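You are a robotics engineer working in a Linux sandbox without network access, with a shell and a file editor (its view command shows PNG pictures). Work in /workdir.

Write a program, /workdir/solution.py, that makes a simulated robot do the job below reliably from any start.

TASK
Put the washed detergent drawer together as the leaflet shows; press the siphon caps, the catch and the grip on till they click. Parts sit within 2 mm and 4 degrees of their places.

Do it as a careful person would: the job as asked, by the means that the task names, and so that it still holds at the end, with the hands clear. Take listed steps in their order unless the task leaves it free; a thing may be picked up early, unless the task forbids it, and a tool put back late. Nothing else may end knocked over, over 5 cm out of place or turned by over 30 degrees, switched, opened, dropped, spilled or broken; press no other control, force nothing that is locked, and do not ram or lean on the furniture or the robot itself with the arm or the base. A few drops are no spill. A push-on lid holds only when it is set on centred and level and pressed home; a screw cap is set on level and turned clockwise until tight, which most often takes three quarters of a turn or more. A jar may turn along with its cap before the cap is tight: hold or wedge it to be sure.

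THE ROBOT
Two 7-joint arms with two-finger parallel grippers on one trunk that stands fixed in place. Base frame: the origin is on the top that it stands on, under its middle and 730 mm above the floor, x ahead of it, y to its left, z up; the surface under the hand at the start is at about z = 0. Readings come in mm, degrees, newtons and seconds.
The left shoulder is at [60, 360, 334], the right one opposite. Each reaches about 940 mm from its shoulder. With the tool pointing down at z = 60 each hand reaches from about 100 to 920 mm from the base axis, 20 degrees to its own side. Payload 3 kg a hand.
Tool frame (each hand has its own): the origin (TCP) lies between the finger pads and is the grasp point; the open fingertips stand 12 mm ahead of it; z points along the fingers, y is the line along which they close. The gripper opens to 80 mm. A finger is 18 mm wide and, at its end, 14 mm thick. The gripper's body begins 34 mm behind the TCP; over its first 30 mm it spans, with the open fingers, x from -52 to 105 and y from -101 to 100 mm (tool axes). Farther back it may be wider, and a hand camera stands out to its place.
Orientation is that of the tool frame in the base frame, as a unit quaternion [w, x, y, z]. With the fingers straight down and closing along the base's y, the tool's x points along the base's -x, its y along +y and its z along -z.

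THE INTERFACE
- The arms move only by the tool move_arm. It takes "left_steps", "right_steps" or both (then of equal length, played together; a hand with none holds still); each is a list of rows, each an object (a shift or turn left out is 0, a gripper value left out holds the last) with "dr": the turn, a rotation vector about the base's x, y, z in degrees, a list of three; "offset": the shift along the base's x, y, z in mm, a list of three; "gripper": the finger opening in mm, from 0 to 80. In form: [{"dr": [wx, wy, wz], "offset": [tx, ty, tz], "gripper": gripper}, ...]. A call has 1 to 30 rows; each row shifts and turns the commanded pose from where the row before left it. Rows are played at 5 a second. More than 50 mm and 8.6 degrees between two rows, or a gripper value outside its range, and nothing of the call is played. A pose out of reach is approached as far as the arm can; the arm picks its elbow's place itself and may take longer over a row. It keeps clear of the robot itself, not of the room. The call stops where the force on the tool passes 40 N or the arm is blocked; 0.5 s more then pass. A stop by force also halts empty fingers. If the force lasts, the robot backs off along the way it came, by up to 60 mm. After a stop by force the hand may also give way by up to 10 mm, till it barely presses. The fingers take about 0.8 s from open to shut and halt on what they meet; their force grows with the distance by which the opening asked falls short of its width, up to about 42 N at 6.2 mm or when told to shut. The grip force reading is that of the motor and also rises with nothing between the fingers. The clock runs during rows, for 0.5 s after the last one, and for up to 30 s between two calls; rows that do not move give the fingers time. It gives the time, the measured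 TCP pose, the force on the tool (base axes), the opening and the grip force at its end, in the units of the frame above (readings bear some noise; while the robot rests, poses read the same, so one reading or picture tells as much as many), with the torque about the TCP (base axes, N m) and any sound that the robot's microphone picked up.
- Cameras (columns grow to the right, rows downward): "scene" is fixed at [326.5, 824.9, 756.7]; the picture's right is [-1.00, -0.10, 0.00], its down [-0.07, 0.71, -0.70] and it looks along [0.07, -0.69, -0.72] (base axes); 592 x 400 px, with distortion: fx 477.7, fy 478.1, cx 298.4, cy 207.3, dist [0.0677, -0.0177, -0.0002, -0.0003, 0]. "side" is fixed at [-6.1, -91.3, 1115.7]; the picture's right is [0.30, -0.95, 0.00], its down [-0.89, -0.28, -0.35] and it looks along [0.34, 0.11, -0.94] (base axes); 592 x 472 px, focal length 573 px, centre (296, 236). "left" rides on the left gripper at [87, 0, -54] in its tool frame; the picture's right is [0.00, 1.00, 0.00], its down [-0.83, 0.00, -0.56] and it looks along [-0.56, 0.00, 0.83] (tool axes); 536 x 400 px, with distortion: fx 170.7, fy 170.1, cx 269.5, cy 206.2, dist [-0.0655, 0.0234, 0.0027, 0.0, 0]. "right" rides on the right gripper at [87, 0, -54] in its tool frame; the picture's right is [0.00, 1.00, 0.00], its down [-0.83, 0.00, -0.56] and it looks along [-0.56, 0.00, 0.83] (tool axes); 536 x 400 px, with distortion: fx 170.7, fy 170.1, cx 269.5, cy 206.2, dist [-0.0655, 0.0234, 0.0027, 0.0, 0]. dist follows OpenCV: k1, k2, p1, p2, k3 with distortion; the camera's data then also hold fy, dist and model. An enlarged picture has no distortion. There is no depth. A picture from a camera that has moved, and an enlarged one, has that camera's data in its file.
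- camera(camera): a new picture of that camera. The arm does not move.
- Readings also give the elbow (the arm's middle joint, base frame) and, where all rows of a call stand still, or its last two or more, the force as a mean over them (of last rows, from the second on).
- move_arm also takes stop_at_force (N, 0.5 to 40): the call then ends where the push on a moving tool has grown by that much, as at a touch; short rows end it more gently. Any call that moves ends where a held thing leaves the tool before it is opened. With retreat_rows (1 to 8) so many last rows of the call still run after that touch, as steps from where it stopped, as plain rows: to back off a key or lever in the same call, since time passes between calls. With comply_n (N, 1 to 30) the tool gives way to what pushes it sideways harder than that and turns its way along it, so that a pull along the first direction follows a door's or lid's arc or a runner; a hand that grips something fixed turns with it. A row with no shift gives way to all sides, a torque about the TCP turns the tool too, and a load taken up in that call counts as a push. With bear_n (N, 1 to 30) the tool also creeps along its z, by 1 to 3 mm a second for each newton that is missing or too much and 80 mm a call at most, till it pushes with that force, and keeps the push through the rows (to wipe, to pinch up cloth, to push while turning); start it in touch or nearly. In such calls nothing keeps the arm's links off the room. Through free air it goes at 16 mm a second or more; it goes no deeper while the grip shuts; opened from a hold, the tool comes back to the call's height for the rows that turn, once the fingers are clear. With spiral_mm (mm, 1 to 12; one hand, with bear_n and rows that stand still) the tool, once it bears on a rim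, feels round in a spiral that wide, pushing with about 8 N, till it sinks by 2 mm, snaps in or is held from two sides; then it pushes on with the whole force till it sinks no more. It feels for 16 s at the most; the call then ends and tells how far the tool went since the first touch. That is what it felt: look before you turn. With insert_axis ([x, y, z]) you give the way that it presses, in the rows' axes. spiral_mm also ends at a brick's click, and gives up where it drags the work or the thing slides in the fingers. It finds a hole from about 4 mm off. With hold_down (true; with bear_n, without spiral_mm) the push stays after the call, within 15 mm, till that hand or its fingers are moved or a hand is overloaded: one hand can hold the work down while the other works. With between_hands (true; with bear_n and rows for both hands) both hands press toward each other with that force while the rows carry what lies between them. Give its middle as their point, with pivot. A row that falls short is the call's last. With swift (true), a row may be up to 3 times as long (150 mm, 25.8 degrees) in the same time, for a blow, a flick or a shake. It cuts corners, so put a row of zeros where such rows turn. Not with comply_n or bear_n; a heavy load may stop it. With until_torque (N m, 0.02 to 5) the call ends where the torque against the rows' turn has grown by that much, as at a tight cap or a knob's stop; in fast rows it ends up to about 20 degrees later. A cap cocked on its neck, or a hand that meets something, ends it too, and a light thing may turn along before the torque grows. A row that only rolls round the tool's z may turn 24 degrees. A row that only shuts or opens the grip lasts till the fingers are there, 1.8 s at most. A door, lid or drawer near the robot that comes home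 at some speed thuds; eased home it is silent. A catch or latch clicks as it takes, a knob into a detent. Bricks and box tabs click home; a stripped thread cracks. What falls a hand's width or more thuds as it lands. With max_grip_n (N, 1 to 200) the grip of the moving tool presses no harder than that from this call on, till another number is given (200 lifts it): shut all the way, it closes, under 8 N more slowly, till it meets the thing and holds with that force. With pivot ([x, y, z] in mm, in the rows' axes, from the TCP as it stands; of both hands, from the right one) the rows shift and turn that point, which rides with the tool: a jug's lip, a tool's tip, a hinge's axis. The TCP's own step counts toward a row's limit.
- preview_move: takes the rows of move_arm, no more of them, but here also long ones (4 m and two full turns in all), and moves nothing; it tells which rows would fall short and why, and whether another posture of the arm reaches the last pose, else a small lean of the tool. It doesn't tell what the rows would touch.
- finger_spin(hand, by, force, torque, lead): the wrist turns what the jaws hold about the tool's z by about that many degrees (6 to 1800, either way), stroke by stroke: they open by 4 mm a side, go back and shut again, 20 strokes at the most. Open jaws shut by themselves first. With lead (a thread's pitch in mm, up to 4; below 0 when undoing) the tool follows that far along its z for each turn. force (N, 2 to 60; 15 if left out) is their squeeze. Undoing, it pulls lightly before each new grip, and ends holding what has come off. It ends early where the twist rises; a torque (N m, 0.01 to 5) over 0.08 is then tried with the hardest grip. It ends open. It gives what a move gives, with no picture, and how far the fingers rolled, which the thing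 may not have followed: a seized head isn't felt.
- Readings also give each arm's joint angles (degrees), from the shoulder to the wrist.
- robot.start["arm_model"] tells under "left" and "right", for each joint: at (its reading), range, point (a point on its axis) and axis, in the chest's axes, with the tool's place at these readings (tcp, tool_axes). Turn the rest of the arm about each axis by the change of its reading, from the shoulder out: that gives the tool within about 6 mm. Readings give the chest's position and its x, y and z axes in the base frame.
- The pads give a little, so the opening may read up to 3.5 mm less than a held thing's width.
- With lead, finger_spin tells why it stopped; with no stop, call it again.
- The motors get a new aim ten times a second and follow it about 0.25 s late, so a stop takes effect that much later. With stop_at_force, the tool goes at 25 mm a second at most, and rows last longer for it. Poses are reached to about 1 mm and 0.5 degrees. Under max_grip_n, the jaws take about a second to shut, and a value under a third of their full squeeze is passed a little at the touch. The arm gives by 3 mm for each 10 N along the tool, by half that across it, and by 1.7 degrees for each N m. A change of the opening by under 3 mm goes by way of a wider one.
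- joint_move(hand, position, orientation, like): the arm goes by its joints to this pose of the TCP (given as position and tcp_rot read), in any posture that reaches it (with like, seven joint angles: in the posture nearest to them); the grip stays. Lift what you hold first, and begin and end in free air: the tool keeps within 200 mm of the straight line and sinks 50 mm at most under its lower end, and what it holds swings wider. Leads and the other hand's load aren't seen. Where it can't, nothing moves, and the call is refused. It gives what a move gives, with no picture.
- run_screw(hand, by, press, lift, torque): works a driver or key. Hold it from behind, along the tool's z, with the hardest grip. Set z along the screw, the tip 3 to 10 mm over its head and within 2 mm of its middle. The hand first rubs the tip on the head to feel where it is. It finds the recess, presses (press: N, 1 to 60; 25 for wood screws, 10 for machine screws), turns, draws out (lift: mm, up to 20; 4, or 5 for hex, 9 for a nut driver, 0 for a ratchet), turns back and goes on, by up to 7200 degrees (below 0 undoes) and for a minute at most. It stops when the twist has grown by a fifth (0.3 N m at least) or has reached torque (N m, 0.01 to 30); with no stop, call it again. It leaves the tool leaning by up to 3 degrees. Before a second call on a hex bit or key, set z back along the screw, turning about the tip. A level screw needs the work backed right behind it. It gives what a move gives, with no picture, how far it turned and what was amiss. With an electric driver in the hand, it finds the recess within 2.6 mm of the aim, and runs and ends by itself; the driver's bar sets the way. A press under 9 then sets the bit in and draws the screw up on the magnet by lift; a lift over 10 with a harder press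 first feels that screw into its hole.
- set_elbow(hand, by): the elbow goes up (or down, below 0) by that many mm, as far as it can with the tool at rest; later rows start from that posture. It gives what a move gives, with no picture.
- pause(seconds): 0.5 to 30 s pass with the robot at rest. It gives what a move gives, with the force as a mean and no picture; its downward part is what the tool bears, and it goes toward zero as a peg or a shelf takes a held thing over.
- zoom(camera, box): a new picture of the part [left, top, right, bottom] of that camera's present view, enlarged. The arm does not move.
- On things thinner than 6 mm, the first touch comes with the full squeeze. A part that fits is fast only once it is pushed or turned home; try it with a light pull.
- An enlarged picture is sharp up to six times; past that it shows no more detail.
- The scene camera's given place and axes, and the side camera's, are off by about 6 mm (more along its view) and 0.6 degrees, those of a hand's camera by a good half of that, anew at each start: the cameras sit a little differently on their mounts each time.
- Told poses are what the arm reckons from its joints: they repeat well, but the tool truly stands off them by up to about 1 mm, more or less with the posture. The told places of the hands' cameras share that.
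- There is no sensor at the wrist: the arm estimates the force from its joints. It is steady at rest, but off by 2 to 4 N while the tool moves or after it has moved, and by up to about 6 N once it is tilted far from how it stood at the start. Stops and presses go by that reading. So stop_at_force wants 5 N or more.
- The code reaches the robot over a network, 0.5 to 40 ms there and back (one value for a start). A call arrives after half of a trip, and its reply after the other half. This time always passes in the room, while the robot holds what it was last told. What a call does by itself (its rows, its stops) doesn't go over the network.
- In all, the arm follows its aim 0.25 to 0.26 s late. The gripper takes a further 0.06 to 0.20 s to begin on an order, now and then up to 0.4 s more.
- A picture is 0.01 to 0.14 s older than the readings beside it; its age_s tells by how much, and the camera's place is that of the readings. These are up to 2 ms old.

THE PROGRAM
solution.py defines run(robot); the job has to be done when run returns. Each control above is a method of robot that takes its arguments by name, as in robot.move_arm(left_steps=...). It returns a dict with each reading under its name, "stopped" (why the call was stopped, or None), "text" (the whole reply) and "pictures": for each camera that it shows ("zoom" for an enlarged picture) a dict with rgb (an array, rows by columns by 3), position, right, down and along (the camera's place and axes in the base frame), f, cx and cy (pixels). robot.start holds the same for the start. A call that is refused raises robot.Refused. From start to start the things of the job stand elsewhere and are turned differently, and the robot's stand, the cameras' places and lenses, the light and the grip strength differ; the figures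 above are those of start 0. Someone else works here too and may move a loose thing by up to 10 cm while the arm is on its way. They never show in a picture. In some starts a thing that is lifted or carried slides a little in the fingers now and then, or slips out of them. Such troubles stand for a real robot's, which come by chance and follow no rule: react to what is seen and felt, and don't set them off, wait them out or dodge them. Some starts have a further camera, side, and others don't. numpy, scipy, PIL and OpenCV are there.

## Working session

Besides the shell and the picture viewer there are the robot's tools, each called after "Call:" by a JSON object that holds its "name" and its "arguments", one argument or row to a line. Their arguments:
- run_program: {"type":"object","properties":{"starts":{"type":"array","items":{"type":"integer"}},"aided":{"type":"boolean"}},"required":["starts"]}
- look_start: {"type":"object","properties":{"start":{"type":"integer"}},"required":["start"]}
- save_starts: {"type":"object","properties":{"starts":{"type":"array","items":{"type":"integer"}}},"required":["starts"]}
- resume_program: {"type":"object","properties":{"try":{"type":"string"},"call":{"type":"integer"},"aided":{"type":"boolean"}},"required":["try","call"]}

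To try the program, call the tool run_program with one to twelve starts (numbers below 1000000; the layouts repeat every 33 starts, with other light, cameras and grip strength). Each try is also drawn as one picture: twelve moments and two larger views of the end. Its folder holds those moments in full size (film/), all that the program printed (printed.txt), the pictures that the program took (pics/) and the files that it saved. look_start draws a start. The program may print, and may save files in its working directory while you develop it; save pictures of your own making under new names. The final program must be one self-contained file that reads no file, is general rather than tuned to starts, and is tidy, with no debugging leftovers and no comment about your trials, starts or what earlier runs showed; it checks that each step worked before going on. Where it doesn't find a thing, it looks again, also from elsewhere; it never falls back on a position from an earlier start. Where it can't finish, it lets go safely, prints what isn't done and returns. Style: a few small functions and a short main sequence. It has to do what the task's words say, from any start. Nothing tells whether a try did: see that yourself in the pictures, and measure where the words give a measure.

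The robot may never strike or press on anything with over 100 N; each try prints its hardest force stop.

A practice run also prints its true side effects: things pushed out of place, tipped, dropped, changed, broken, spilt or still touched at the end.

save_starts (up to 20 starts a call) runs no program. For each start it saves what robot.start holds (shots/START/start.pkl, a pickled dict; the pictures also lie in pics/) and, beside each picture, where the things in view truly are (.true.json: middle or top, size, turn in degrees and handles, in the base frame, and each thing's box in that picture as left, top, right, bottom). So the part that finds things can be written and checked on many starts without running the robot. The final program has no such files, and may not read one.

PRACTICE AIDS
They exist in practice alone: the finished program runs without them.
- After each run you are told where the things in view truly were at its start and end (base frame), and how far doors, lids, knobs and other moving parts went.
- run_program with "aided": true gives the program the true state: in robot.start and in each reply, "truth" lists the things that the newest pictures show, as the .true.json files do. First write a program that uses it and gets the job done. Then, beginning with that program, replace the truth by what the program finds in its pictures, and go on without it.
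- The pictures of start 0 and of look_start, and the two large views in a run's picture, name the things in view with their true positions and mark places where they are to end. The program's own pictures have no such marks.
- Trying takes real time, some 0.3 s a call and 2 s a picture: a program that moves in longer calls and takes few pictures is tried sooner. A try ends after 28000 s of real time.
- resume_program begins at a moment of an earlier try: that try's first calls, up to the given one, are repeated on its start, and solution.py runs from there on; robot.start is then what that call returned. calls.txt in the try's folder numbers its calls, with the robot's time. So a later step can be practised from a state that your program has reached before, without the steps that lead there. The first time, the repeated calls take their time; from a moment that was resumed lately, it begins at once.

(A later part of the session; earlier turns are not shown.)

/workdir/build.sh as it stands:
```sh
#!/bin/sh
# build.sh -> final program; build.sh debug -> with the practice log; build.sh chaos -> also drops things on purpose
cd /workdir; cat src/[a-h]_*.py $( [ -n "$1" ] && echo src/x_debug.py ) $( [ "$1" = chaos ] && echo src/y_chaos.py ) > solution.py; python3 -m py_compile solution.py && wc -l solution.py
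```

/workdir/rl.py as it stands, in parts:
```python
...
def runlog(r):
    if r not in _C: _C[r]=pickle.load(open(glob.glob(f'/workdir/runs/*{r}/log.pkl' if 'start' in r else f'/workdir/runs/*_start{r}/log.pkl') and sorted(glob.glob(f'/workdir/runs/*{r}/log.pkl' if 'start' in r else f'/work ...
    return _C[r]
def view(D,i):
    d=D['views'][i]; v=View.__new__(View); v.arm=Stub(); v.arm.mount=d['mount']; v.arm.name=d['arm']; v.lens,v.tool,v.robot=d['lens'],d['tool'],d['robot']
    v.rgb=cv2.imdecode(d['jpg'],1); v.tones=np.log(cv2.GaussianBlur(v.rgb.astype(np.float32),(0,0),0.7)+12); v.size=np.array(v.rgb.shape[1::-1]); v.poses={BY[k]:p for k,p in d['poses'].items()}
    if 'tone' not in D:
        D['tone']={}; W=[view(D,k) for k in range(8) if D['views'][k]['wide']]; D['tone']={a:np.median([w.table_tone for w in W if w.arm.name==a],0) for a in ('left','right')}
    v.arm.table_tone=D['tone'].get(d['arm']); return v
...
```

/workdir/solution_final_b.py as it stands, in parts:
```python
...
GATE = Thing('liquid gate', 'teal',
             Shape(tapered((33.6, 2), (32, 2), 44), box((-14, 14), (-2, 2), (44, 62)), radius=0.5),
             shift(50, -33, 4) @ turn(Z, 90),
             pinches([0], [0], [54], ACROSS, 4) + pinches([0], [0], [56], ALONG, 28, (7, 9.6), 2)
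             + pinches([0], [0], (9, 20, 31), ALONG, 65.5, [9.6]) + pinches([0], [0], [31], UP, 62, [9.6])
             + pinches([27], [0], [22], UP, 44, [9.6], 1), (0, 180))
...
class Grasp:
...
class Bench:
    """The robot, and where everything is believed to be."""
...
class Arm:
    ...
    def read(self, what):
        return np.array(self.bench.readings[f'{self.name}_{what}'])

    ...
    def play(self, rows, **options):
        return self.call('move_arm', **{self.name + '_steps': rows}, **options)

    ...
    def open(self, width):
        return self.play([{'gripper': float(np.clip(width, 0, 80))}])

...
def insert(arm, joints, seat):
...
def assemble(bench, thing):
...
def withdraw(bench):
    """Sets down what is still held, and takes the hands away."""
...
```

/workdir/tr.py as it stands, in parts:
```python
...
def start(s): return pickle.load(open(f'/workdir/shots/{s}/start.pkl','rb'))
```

View /workdir/pics/ends027.png

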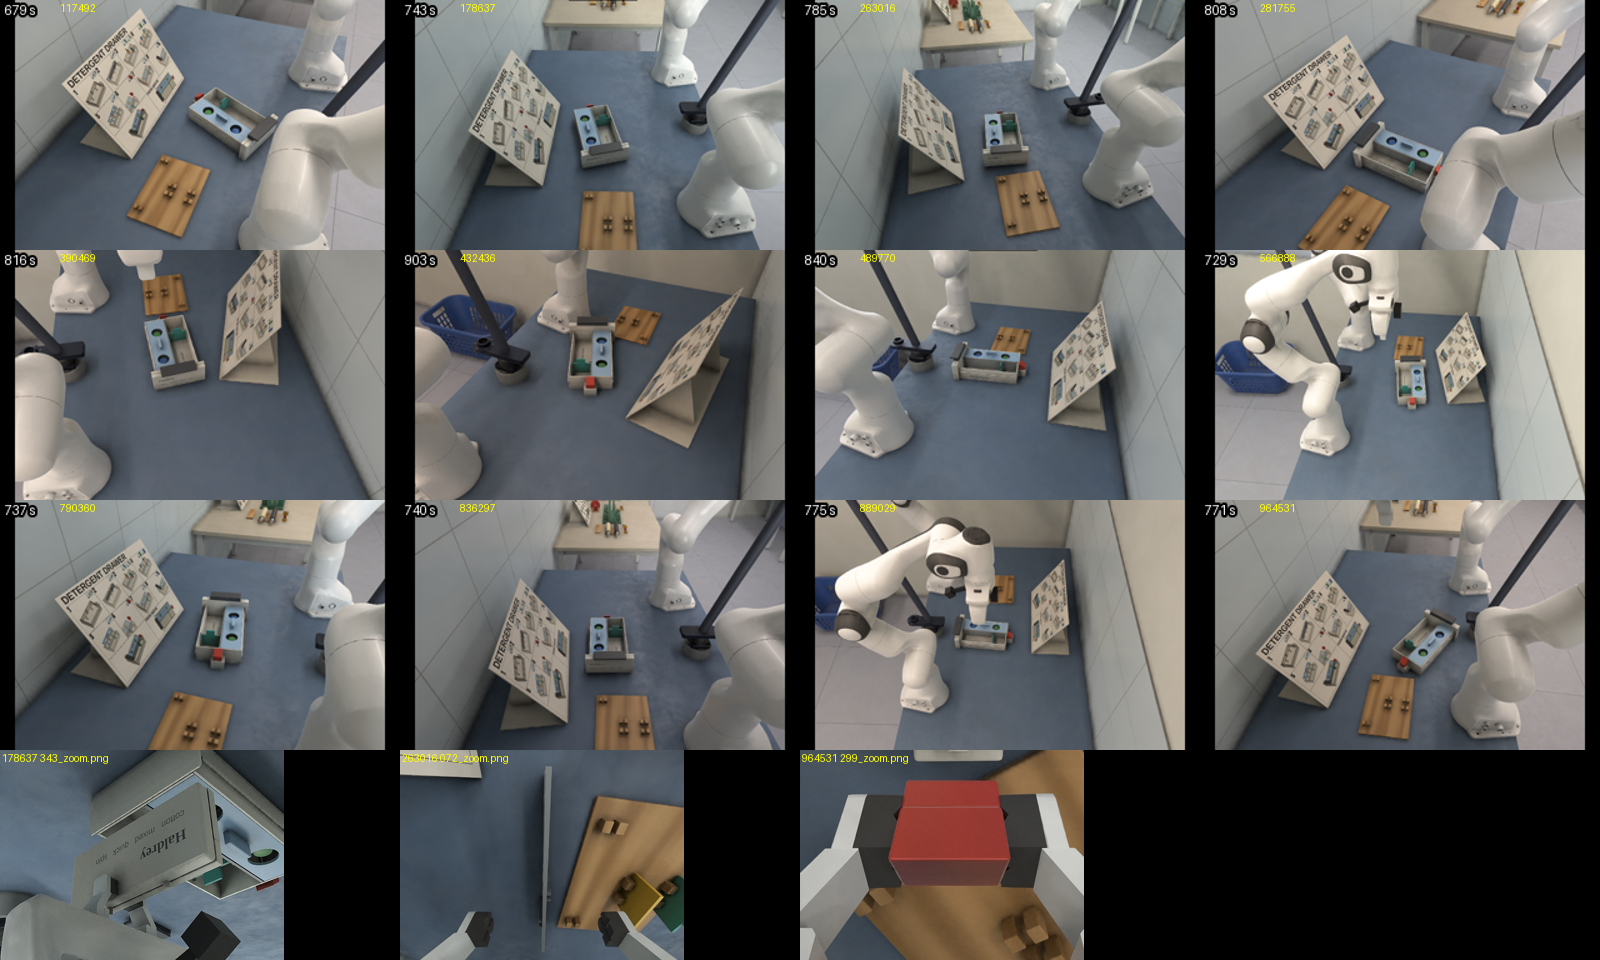

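```bash
cd /workdir && paste <(sed -n 78,175p runs/026_start566888/calls.txt) <(sed -n 78,175p runs/027_start566888/calls.txt) | awk '{print $1,$2,$4,"|",$6,$8}' | tr '\n' ';'; cmp solution.py solution_final_b.py && echo final
```

```text
78 180.7 move_arm | 184.4 move_arm;79 181.7 move_arm | 185.4 move_arm;80 183.8 move_arm | 187.5 move_arm;81 186.1 joint_move | 189.8 joint_move;82 186.2 zoom | 189.9 zoom;83 186.2 zoom | 189.9 zoom;84 189.8 joint_move | 193.4 joint_move;85 191.4 joint_move | 195.4 joint_move;86 191.4 zoom | 195.5 zoom;87 200.0 joint_move | 195.5 zoom;88 200.0 zoom | 199.6 joint_move;89 201.4 move_arm | 199.6 zoom;90 203.4 move_arm | 208.8 joint_move;91 204.7 move_arm | 208.8 zoom;92 205.8 move_arm | 210.2 move_arm;93 206.8 move_arm | 212.0 move_arm;94 208.3 move_arm | 213.3 move_arm;95 210.5 joint_move | 214.4 move_arm;96 212.1 joint_move | 215.3 move_arm;97 212.1 zoom | 216.9 move_arm;98 214.1 joint_move | 219.1 joint_move;99 215.8 joint_move | 220.6 joint_move;100 217.4 joint_move | 220.7 zoom;101 217.4 zoom | 223.1 joint_move;102 217.5 zoom | 225.2 joint_move;103 219.9 joint_move | 225.2 zoom;104 221.5 joint_move | 225.3 zoom;105 223.2 joint_move | 228.1 joint_move;106 223.2 zoom | 230.2 joint_move;107 224.8 move_arm | 230.2 zoom;108 225.8 move_arm | 232.3 move_arm;109 226.7 move_arm | 233.3 move_arm;110 232.8 move_arm | 234.2 move_arm;111 234.9 move_arm | 240.3 move_arm;112 236.2 move_arm | 242.3 move_arm;113 238.3 move_arm | 243.7 move_arm;114 241.5 joint_move | 246.0 move_arm;115 241.5 zoom | 249.1 joint_move;116 241.5 zoom | 249.1 zoom;117 244.9 joint_move | 249.2 zoom;118 246.4 joint_move | 252.4 joint_move;119 246.4 zoom | 253.8 joint_move;120 254.7 joint_move | 253.9 zoom;121 256.6 joint_move | 262.2 joint_move;122 256.6 zoom | 264.0 joint_move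;123 258.3 move_arm | 264.0 zoom;124 260.2 move_arm | 265.5 move_arm;125 261.5 move_arm | 267.4 move_arm;126 262.7 move_arm | 268.7 move_arm;127 263.6 move_arm | 269.9 move_arm;128 265.1 move_arm | 270.8 move_arm;129 267.5 joint_move | 272.3 move_arm;130 269.1 joint_move | 274.6 joint_move;131 269.2 zoom | 276.3 joint_move;132 271.6 joint_move | 276.4 zoom;133 273.7 joint_move | 278.8 joint_move;134 273.8 zoom | 280.9 joint_move;135 273.8 zoom | 280.9 zoom;136 276.6 joint_move | 281.0 zoom;137 278.7 joint_move | 283.9 joint_move;138 278.8 zoom | 286.0 joint_move;139 281.0 move_arm | 286.0 zoom;140 281.9 move_arm | 288.3 move_arm;141 282.8 move_arm | 289.2 move_arm;142 286.8 move_arm | 290.1 move_arm;143 288.3 move_arm | 296.1 move_arm;144 297.9 move_arm |  ;145 298.9 move_arm |  ;146 301.2 move_arm |  ;147 303.7 joint_move |  ;148 305.5 joint_move |  ;149 307.4 joint_move |  ;150 309.3 joint_move |  ;151 309.3 zoom |  ;152 309.4 zoom |  ;153 312.4 joint_move |  ;154 312.4 zoom |  ;155 319.3 joint_move |  ;156 319.3 zoom |  ;157 320.6 move_arm |  ;158 322.3 move_arm |  ;159 323.6 move_arm |  ;160 324.7 move_arm |  ;161 325.9 move_arm |  ;162 327.0 move_arm |  ;163 328.9 move_arm |  ;164 331.1 joint_move |  ;165 331.1 zoom |  ;166 334.3 joint_move |  ;167 336.4 joint_move |  ;168 336.5 zoom |  ;169 338.8 joint_move |  ;170 338.9 camera |  ;171 341.6 joint_move |  ;172 341.6 camera |  ;173 344.4 joint_move |  ;174 346.6 joint_move |  ;175 348.8 joint_move |  ;final
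```

```bash
cd /workdir && cat src/x_debug.py rl.py; ls runs/026_start566888; tail -12 runs/026_start566888/log.txt | cut -c1-260; tail -8 runs/026_start566888/calls.txt
```

```text
# ================================================================ practice only
import pickle, sys, time, traceback, re
np.set_printoptions(suppress=True, precision=1, linewidth=200)
_D = dict(views=[], fits=[], marks=[]); _LOG = open('log.txt', 'w'); _B = []
def _log(*a):
    print('%4d %5.0f' % (_D.get('n', 0), _B[0].readings['t'] if _B else 0), *a, file=_LOG, flush=True)
def _p(pose): return f"{pose[:3,3]} yaw {np.degrees(np.arctan2(pose[1,0],pose[0,0])):.1f} tilt {np.degrees(np.arccos(min(1,abs(pose[2,2])))):.1f}"
class _Robot:
    def __init__(s, r): s.r = r; s.start = r.start; s.Refused = r.Refused; s.seen = {}
    def __getattr__(s, name):
        def f(**k):
            _D['n'] = _D.get('n', 0) + 1; who = sys._getframe(1)
            while who.f_code.co_name in ('call', 'play', 'slide', 'open', 'swing'): who = who.f_back
            try: r = getattr(s.r, name)(**k)
            except s.Refused as e: _log('REFUSED', name, e); raise
            for t in r.get('truth') or []:
                key = t['name'], tuple(t['centre']), t['yaw'], t['tilt']
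                if key not in s.seen: s.seen[key] = 1; _log('   truth', *key)
            if name == 'joint_move' and abs(np.subtract(k['like'], r[k['hand'] + '_joint angles'])).max() > 12: _log('   DEVIATES', np.array(k['like']), r[k['hand'] + '_joint angles'])
            if name == 'move_arm' and ('out of reach' in r['text'] or 'blocked' in r['text']): _log('   JOINTS', r['left_joint angles'], r['right_joint angles'])
            if name in ('move_arm', 'joint_move', 'pause'):
                h = k.get('hand') or ('left' if 'left_steps' in k else 'right'); rows = k.get(h + '_steps', [])
                extra = [l for l in r['text'].splitlines() if l.strip() and not re.match(r'(t:|left_|right_|chest|truth|left joints|right joints)', l)]
                _log('  ', who.f_code.co_name, h[0], name[:5], len(rows) or '', np.sum([x.get('offset', [0, 0, 0]) for x in rows], 0) if rows else '',
                     {a: b for a, b in k.items() if a not in ('hand', 'position', 'orientation', 'like', h + '_steps')} or '', '->', r[h + '_position'], 'F', r[h + '_ft_force'], 'w', r[h + '_grip_width'], ' '.join(extra)[:260])
            return r
        return f
_view = View.__init__
def _init(s, arm, picture):
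    _view(s, arm, picture); s.index = len(_D['views']); _B[:] = [arm.bench]
    _D['views'].append(dict(jpg=cv2.imencode('.jpg', s.rgb, [1, 96, cv2.IMWRITE_JPEG_SAMPLING_FACTOR, cv2.IMWRITE_JPEG_SAMPLING_FACTOR_444])[1], lens=s.lens, tool=s.tool, robot=s.robot, arm=arm.name, mount=arm.mount, n=_D['n'], wide='dist' in picture,
                            poses={t.name: p for t, p in arm.bench.poses.items()}))
View.__init__ = _init
_fit = fit
def fit(thing, guess, views, screens, *a, **k):
    pose, match = _fit(thing, guess, views, screens, *a, **k)
    if len(views) == 1:
        _log('   fit', len(_D['fits']), 'view', views[0].index, thing.name, 'match %.2f' % match, 'moved', step_between(guess, pose), _p(pose))
        _D['fits'].append(dict(view=views[0].index, thing=thing.name, guess=guess, pose=pose, match=match, screens=screens, a=a, k=k))
    return pose, match
def _traced(name):
    f = globals()[name]
    def g(*a, **k):
        label = ' '.join([name] + [x.name for x in a if isinstance(x, (Thing, Arm))]); _log('>', label); t = time.process_time()
        if _B:
            b = _B[0]; _D['marks'].append(dict(label=label, n=_D['n'], poses={t.name: p for t, p in b.poses.items()}, fitted=[t.name for t in b.fitted], area=b.area, views=[v.index for v in b.views],
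                readings={k: v for k, v in b.readings.items() if k.startswith(('left', 'right'))}, arms=[(x.mount, x.load and (x.held.name, x.load.pose, x.load.width, x.load.unsteadiness, x.load.slack, x.load.tries), x.bias) for x in b.arms]))
        try: out = f(*a, **k)
        except Failed as e:
            _log('< FAILED', label, ':', e)
            if not hasattr(e, 'told'):
                e.told = 1; _D[str(e)] = _D.get(str(e), 0) + 1
                if _D[str(e)] < 4: print(_D['n'], e)
            raise
        if name == 'press_home': _log('   left over', step_between(a[1], a[0].tool))
        _log('<', label, 'cpu %.0f' % (time.process_time() - t), _p(out[0]) if name == 'search' and out else out if isinstance(out, (bool, float, np.bool_)) else ''); return out
    globals()[name] = g
for _n in 'survey look_around search inspect calibrate next_move pick insert looks_seated assemble hand_over set_down drag_body press_home aim'.split():
    if _n in globals(): _traced(_n)
_run = run
def run(robot):
    t = time.time()
    try: _run(_Robot(robot))
    except Exception: print(traceback.format_exc()[-500:]); _log(traceback.format_exc())
    finally:
        _D['start'] = robot.start; pickle.dump(_D, open('log.pkl', 'wb')); print('real %.0f cpu %.0f' % (time.time() - t, time.process_time()))
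"""run logs: python3 rl.py RUN cols scale f12 v7 ... (f = fit overlay, v = plain view, w = view with all believed poses); RUN:f12 for other runs"""
from ds import *
class Stub: pass
_C={}
def runlog(r):
    if r not in _C: _C[r]=pickle.load(open(glob.glob(f'/workdir/runs/*{r}/log.pkl' if 'start' in r else f'/workdir/runs/*_start{r}/log.pkl') and sorted(glob.glob(f'/workdir/runs/*{r}/log.pkl' if 'start' in r else f'/workdir/runs/*_start{r}/log.pkl'))[-1],'rb'))
    return _C[r]
def view(D,i):
    d=D['views'][i]; v=View.__new__(View); v.arm=Stub(); v.arm.mount=d['mount']; v.arm.name=d['arm']; v.lens,v.tool,v.robot=d['lens'],d['tool'],d['robot']
    v.rgb=cv2.imdecode(d['jpg'],1); v.tones=np.log(cv2.GaussianBlur(v.rgb.astype(np.float32),(0,0),0.7)+12); v.size=np.array(v.rgb.shape[1::-1]); v.poses={BY[k]:p for k,p in d['poses'].items()}
    if 'tone' not in D:
        D['tone']={}; W=[view(D,k) for k in range(8) if D['views'][k]['wide']]; D['tone']={a:np.median([w.table_tone for w in W if w.arm.name==a],0) for a in ('left','right')}
    v.arm.table_tone=D['tone'].get(d['arm']); return v
def bench_at(D,k):
    m=D['marks'][k] if isinstance(k,int) else [m for m in D['marks'] if k in m['label']][-1]; r=R(); r.start=D['start']; b=Bench(r); b.readings.update(m['readings'])
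    b.poses={BY[n]:p for n,p in m['poses'].items()}; b.fitted=[BY[n] for n in m['fitted']]; b.area=m['area']; b.views=[view(D,i) for i in m['views']]
    for a,(mt,ld,h) in zip(b.arms,m['arms']): a.mount,a.load,a.bias=mt,ld and Grasp(BY[ld[0]],*ld[1:]),h
    view(D,0)
    for a in b.arms: a.table_tone=D['tone'][a.name]
    for v in b.views: v.arm=b.arms[v.arm.name=='right']
    return b
def rundir(r): return sorted(glob.glob(f'/workdir/runs/*{r}' if 'start' in r else f'/workdir/runs/*_start{r}'))[-1]
def truth_at(r,n):
    import re
    T={}
    for l in open(rundir(r)+'/log.txt'):
        m=re.match(r' *(\d+) +\d+ +truth (.*) \((.*)\) (\S+) (\S+)',l)
        if m and int(m[1])<=n: T[m[2]]=(np.array(eval(m[3])),float(m[4]),float(m[5]))
    return T
if __name__=='__main__':
    ims=[]
    for a in sys.argv[4:]:
        r,a=a.split(':') if ':' in a else (sys.argv[1],a); D=runlog(r); i=int(a[1:])
        if a[0]=='f': f=D['fits'][i]; ims.append(draw(view(D,f['view']),[(BY[f['thing']],f['pose'])],1,f['screens'],f"{r} {a} {f['match']:.2f}"))
        else: v=view(D,i); ims.append(draw(v,v.poses.items() if a[0]=='w' else [],1,None,f'{r} {a}'))
    mont(ims,'pics/m.png',int(sys.argv[2]),float(sys.argv[3]))
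calls.txt
film
film.png
log.pkl
log.txt
pics
printed.txt
solution.py
               ~^^^^^^^^^
  File "solution.py", line 1723, in insert
    if not any(is_fast(arm) for _ in range(7)):     # a part that sticks is let go, so that it can right itself
           ~~~^^^^^^^^^^^^^^^^^^^^^^^^^^^^^^^^
  File "solution.py", line 1723, in <genexpr>
    if not any(is_fast(arm) for _ in range(7)):     # a part that sticks is let go, so that it can right itself
               ~~~~~~~^^^^^
  File "solution.py", line 1564, in is_fast
    if gap(placed(bench.poses[arm.held][None], arm.held.shape.blocks), bench.assembly()) > 5:
                  ~~~~~~~~~~~^^^^^^^^^^
KeyError: None

136 276.6 s joint_move
137 278.7 s joint_move
138 278.8 s zoom
139 281.0 s move_arm
140 281.9 s move_arm
141 282.8 s move_arm
142 286.8 s move_arm
143 288.3 s move_arm
```

```bash
cd /workdir && grep -E "^ *(13[89]|14[0-3]) " runs/026_start566888/log.txt | cut -c1-330; python3 - <<'EOF'
from rl import *
D=runlog('026_start566888'); print([ (m['label'],m['n']) for m in D['marks'][-4:]]); m=D['marks'][-1]; print(m.keys(), m['fitted'], D['start'].keys())
EOF
```

```text
 138   279    fit 42 view 36 drawer body match 0.54 moved [ 1.5 -1.4 -0.2  0.  -0.   0.1] [387.3   4.9  -0.2] yaw -82.2 tilt 0.0
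 138   279 < aim right cpu 2 
 139   279    approach r move_ 3 [ -0.2   0.4 -12.5] {'stop_at_force': 12} -> [361.7, -48.5, 128.7] F [0.9, 1.2, 1.4] w 3.4 
 140   281    approach r move_ 2 [-0.3  0.  -8.7] {'stop_at_force': 12} -> [361.1, -48.7, 120.4] F [0.8, 0.1, 2.1] w 3.4 
 141   282    approach r move_ 2 [ 0.3  0.2 -7.4] {'stop_at_force': 12} -> [361.1, -48.6, 112.5] F [-0.7, 0.6, 1.7] w 3.4 
 141   283 > press_home right
 142   283    press_home r move_ 28 [  0.    0.  -60.5] {'stop_at_force': 8} -> [361.2, -48.3, 78.6] F [0.8, -1.2, 1.6] w 0.0 stopped in row 17 (right hand): the force on the tool changed by as much as was asked; the commanded pose now lies on the row's line, as far along as the tool got
 143   287    press_home r move_ 1 [0 0 0]  -> [361.2, -48.4, 78.5] F [0.2, -0.5, 2.0] w 80.0 
 143   288 < FAILED press_home right : the liquid gate slipped out of the fingers
 143   288 Traceback (most recent call last):
[('next_move liquid gate', 128), ('insert right', 128), ('aim right', 130), ('press_home right', 141)]
dict_keys(['label', 'n', 'poses', 'fitted', 'area', 'views', 'readings', 'arms']) ['long divider', 'short divider'] dict_keys(['stopped', 'text', 't', 'left_position', 'left_tcp_rot', 'left_ft_force', 'left_wrist_torque', 'left_grip_width', 'left_gripper_force', 'left_joint angles', 'left_elbow', 'right_position', 'right_tcp_rot', 'right_ft_force', 'right_wrist_torque', 'right_grip_width', 'right_gripper_force', 'right_joint angles', 'right_elbow', 'chest position', 'chest axes', 'pictures', 'arm_model'])
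```

```bash
cd /workdir && python3 - <<'EOF'
from rl import *
import base64,zlib
D=runlog('026_start566888'); m=D['marks'][-1]; view(D,0)
st=dict(D['start']); st['pictures']={k:{**v,'rgb':np.zeros_like(v['rgb'])} for k,v in st['pictures'].items()}
blob=base64.b64encode(zlib.compress(pickle.dumps((st,m,D['tone'])))).decode()
open('solution.py','w').write(open('solution_final_b.py').read()+f'''

def run(robot):
    import pickle, zlib, base64
    st, m, tone = pickle.loads(zlib.decompress(base64.b64decode("{blob}")))
    BY = {{t.name: t for t in globals().values() if isinstance(t, Thing)}}
    class R: start = st
    b = Bench(R); b.robot = robot; b.readings.update({{k: v for k, v in robot.start.items() if k.startswith(('left', 'right'))}})
    b.poses = {{BY[n]: p for n, p in m['poses'].items()}}; b.fitted = [BY[n] for n in m['fitted']]; b.area = m['area']
    for a, (mt, ld, h) in zip(b.arms, m['arms']): a.mount, a.load, a.bias, a.table_tone = mt, ld and Grasp(BY[ld[0]], *ld[1:]), h, tone[a.name]
    arm = b.arms[1]; G = globals(); keep = {{k: G[k] for k in ('aim', 'approach', 'press_home')}}
    G.update(aim=lambda a, s: a.tool, approach=lambda *a: None, press_home=lambda a, *r: a.play([{{'offset': [0, 0, 0]}}]))
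    try: insert(arm, arm.joints, GATE.seat)
    except Failed as e: print('insert:', e)
    G.update(keep)
    print('after slip', [t.name for t in b.fitted])
    assemble(b, GATE); print([t.name for t in b.fitted]); withdraw(b)
''')
EOF
python3 -m py_compile solution.py && echo ok
```

```text
ok
```

Call:
{"name": "resume_program", "arguments": {
  "try": "026_start566888",
  "call": 142
}}

```text
start 566888: the program ran to its end; ended at 308 s after 15 calls; force stops 0; side effects: none; picture: runs/028_start566888/film.png
truly, at the start (base frame, mm): detergent drawer body middle [388.0, -8.0, 28.0], turned -82.0 degrees; long divider middle [176.0, 101.0, 26.0], turned -135.0 degrees; short divider middle [348.0, 325.0, 29.0], turned -90.0 degrees; liquid gate middle [288.0, 325.0, 37.0], turned -90.0 degrees; filling cover middle [287.0, -374.0, 11.0], turned -2.0 degrees; front panel middle [589.0, -224.0, 41.0], turned 5.0 degrees; siphon cap middle [253.0, -90.0, 20.0], turned 159.0 degrees; siphon cap middle [422.0, -288.0, 20.0], turned -121.0 degrees; pull grip middle [164.0, -145.0, 8.0], turned 79.0 degrees; release catch middle [331.0, -267.0, 15.0], turned 26.0 degrees; leaflet middle [638.0, 128.0, 133.0], turned -80.0 degrees
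truly, at the end (base frame, mm): detergent drawer body middle [389.0, -8.0, 28.0], turned -82.0 degrees; long divider middle [390.0, 6.0, 30.0], turned -82.0 degrees; short divider middle [423.0, 11.0, 27.0], turned -173.0 degrees; liquid gate middle [360.0, -48.0, 35.0], turned -172.0 degrees; filling cover middle [287.0, -374.0, 11.0], turned -2.0 degrees; front panel middle [589.0, -224.0, 41.0], turned 5.0 degrees; siphon cap middle [253.0, -90.0, 20.0], turned 159.0 degrees; siphon cap middle [422.0, -288.0, 20.0], turned -121.0 degrees; pull grip middle [164.0, -145.0, 8.0], turned 79.0 degrees; release catch middle [331.0, -267.0, 15.0], turned 26.0 degrees
after slip ['long divider', 'short divider', 'liquid gate']
['long divider', 'short divider', 'liquid gate']
```

```bash
cd /workdir && ./build.sh && cmp solution.py runs/027_start489770/solution.py && echo "solution.py is identical to the program of the last twelve tries"; tail -12 solution.py
```

```text
1809 solution.py
solution.py is identical to the program of the last twelve tries
            arm.go(arm.REST)


def run(robot):
    bench = Bench(robot)
    try:
        take_stock(bench)
        for thing in STEPS:
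            assemble(bench, thing)
    except Exception as why:
        print(f'Stopped: {why}. Not fitted:', ', '.join(thing.name for thing in STEPS if thing not in bench.fitted))
    withdraw(bench)
```

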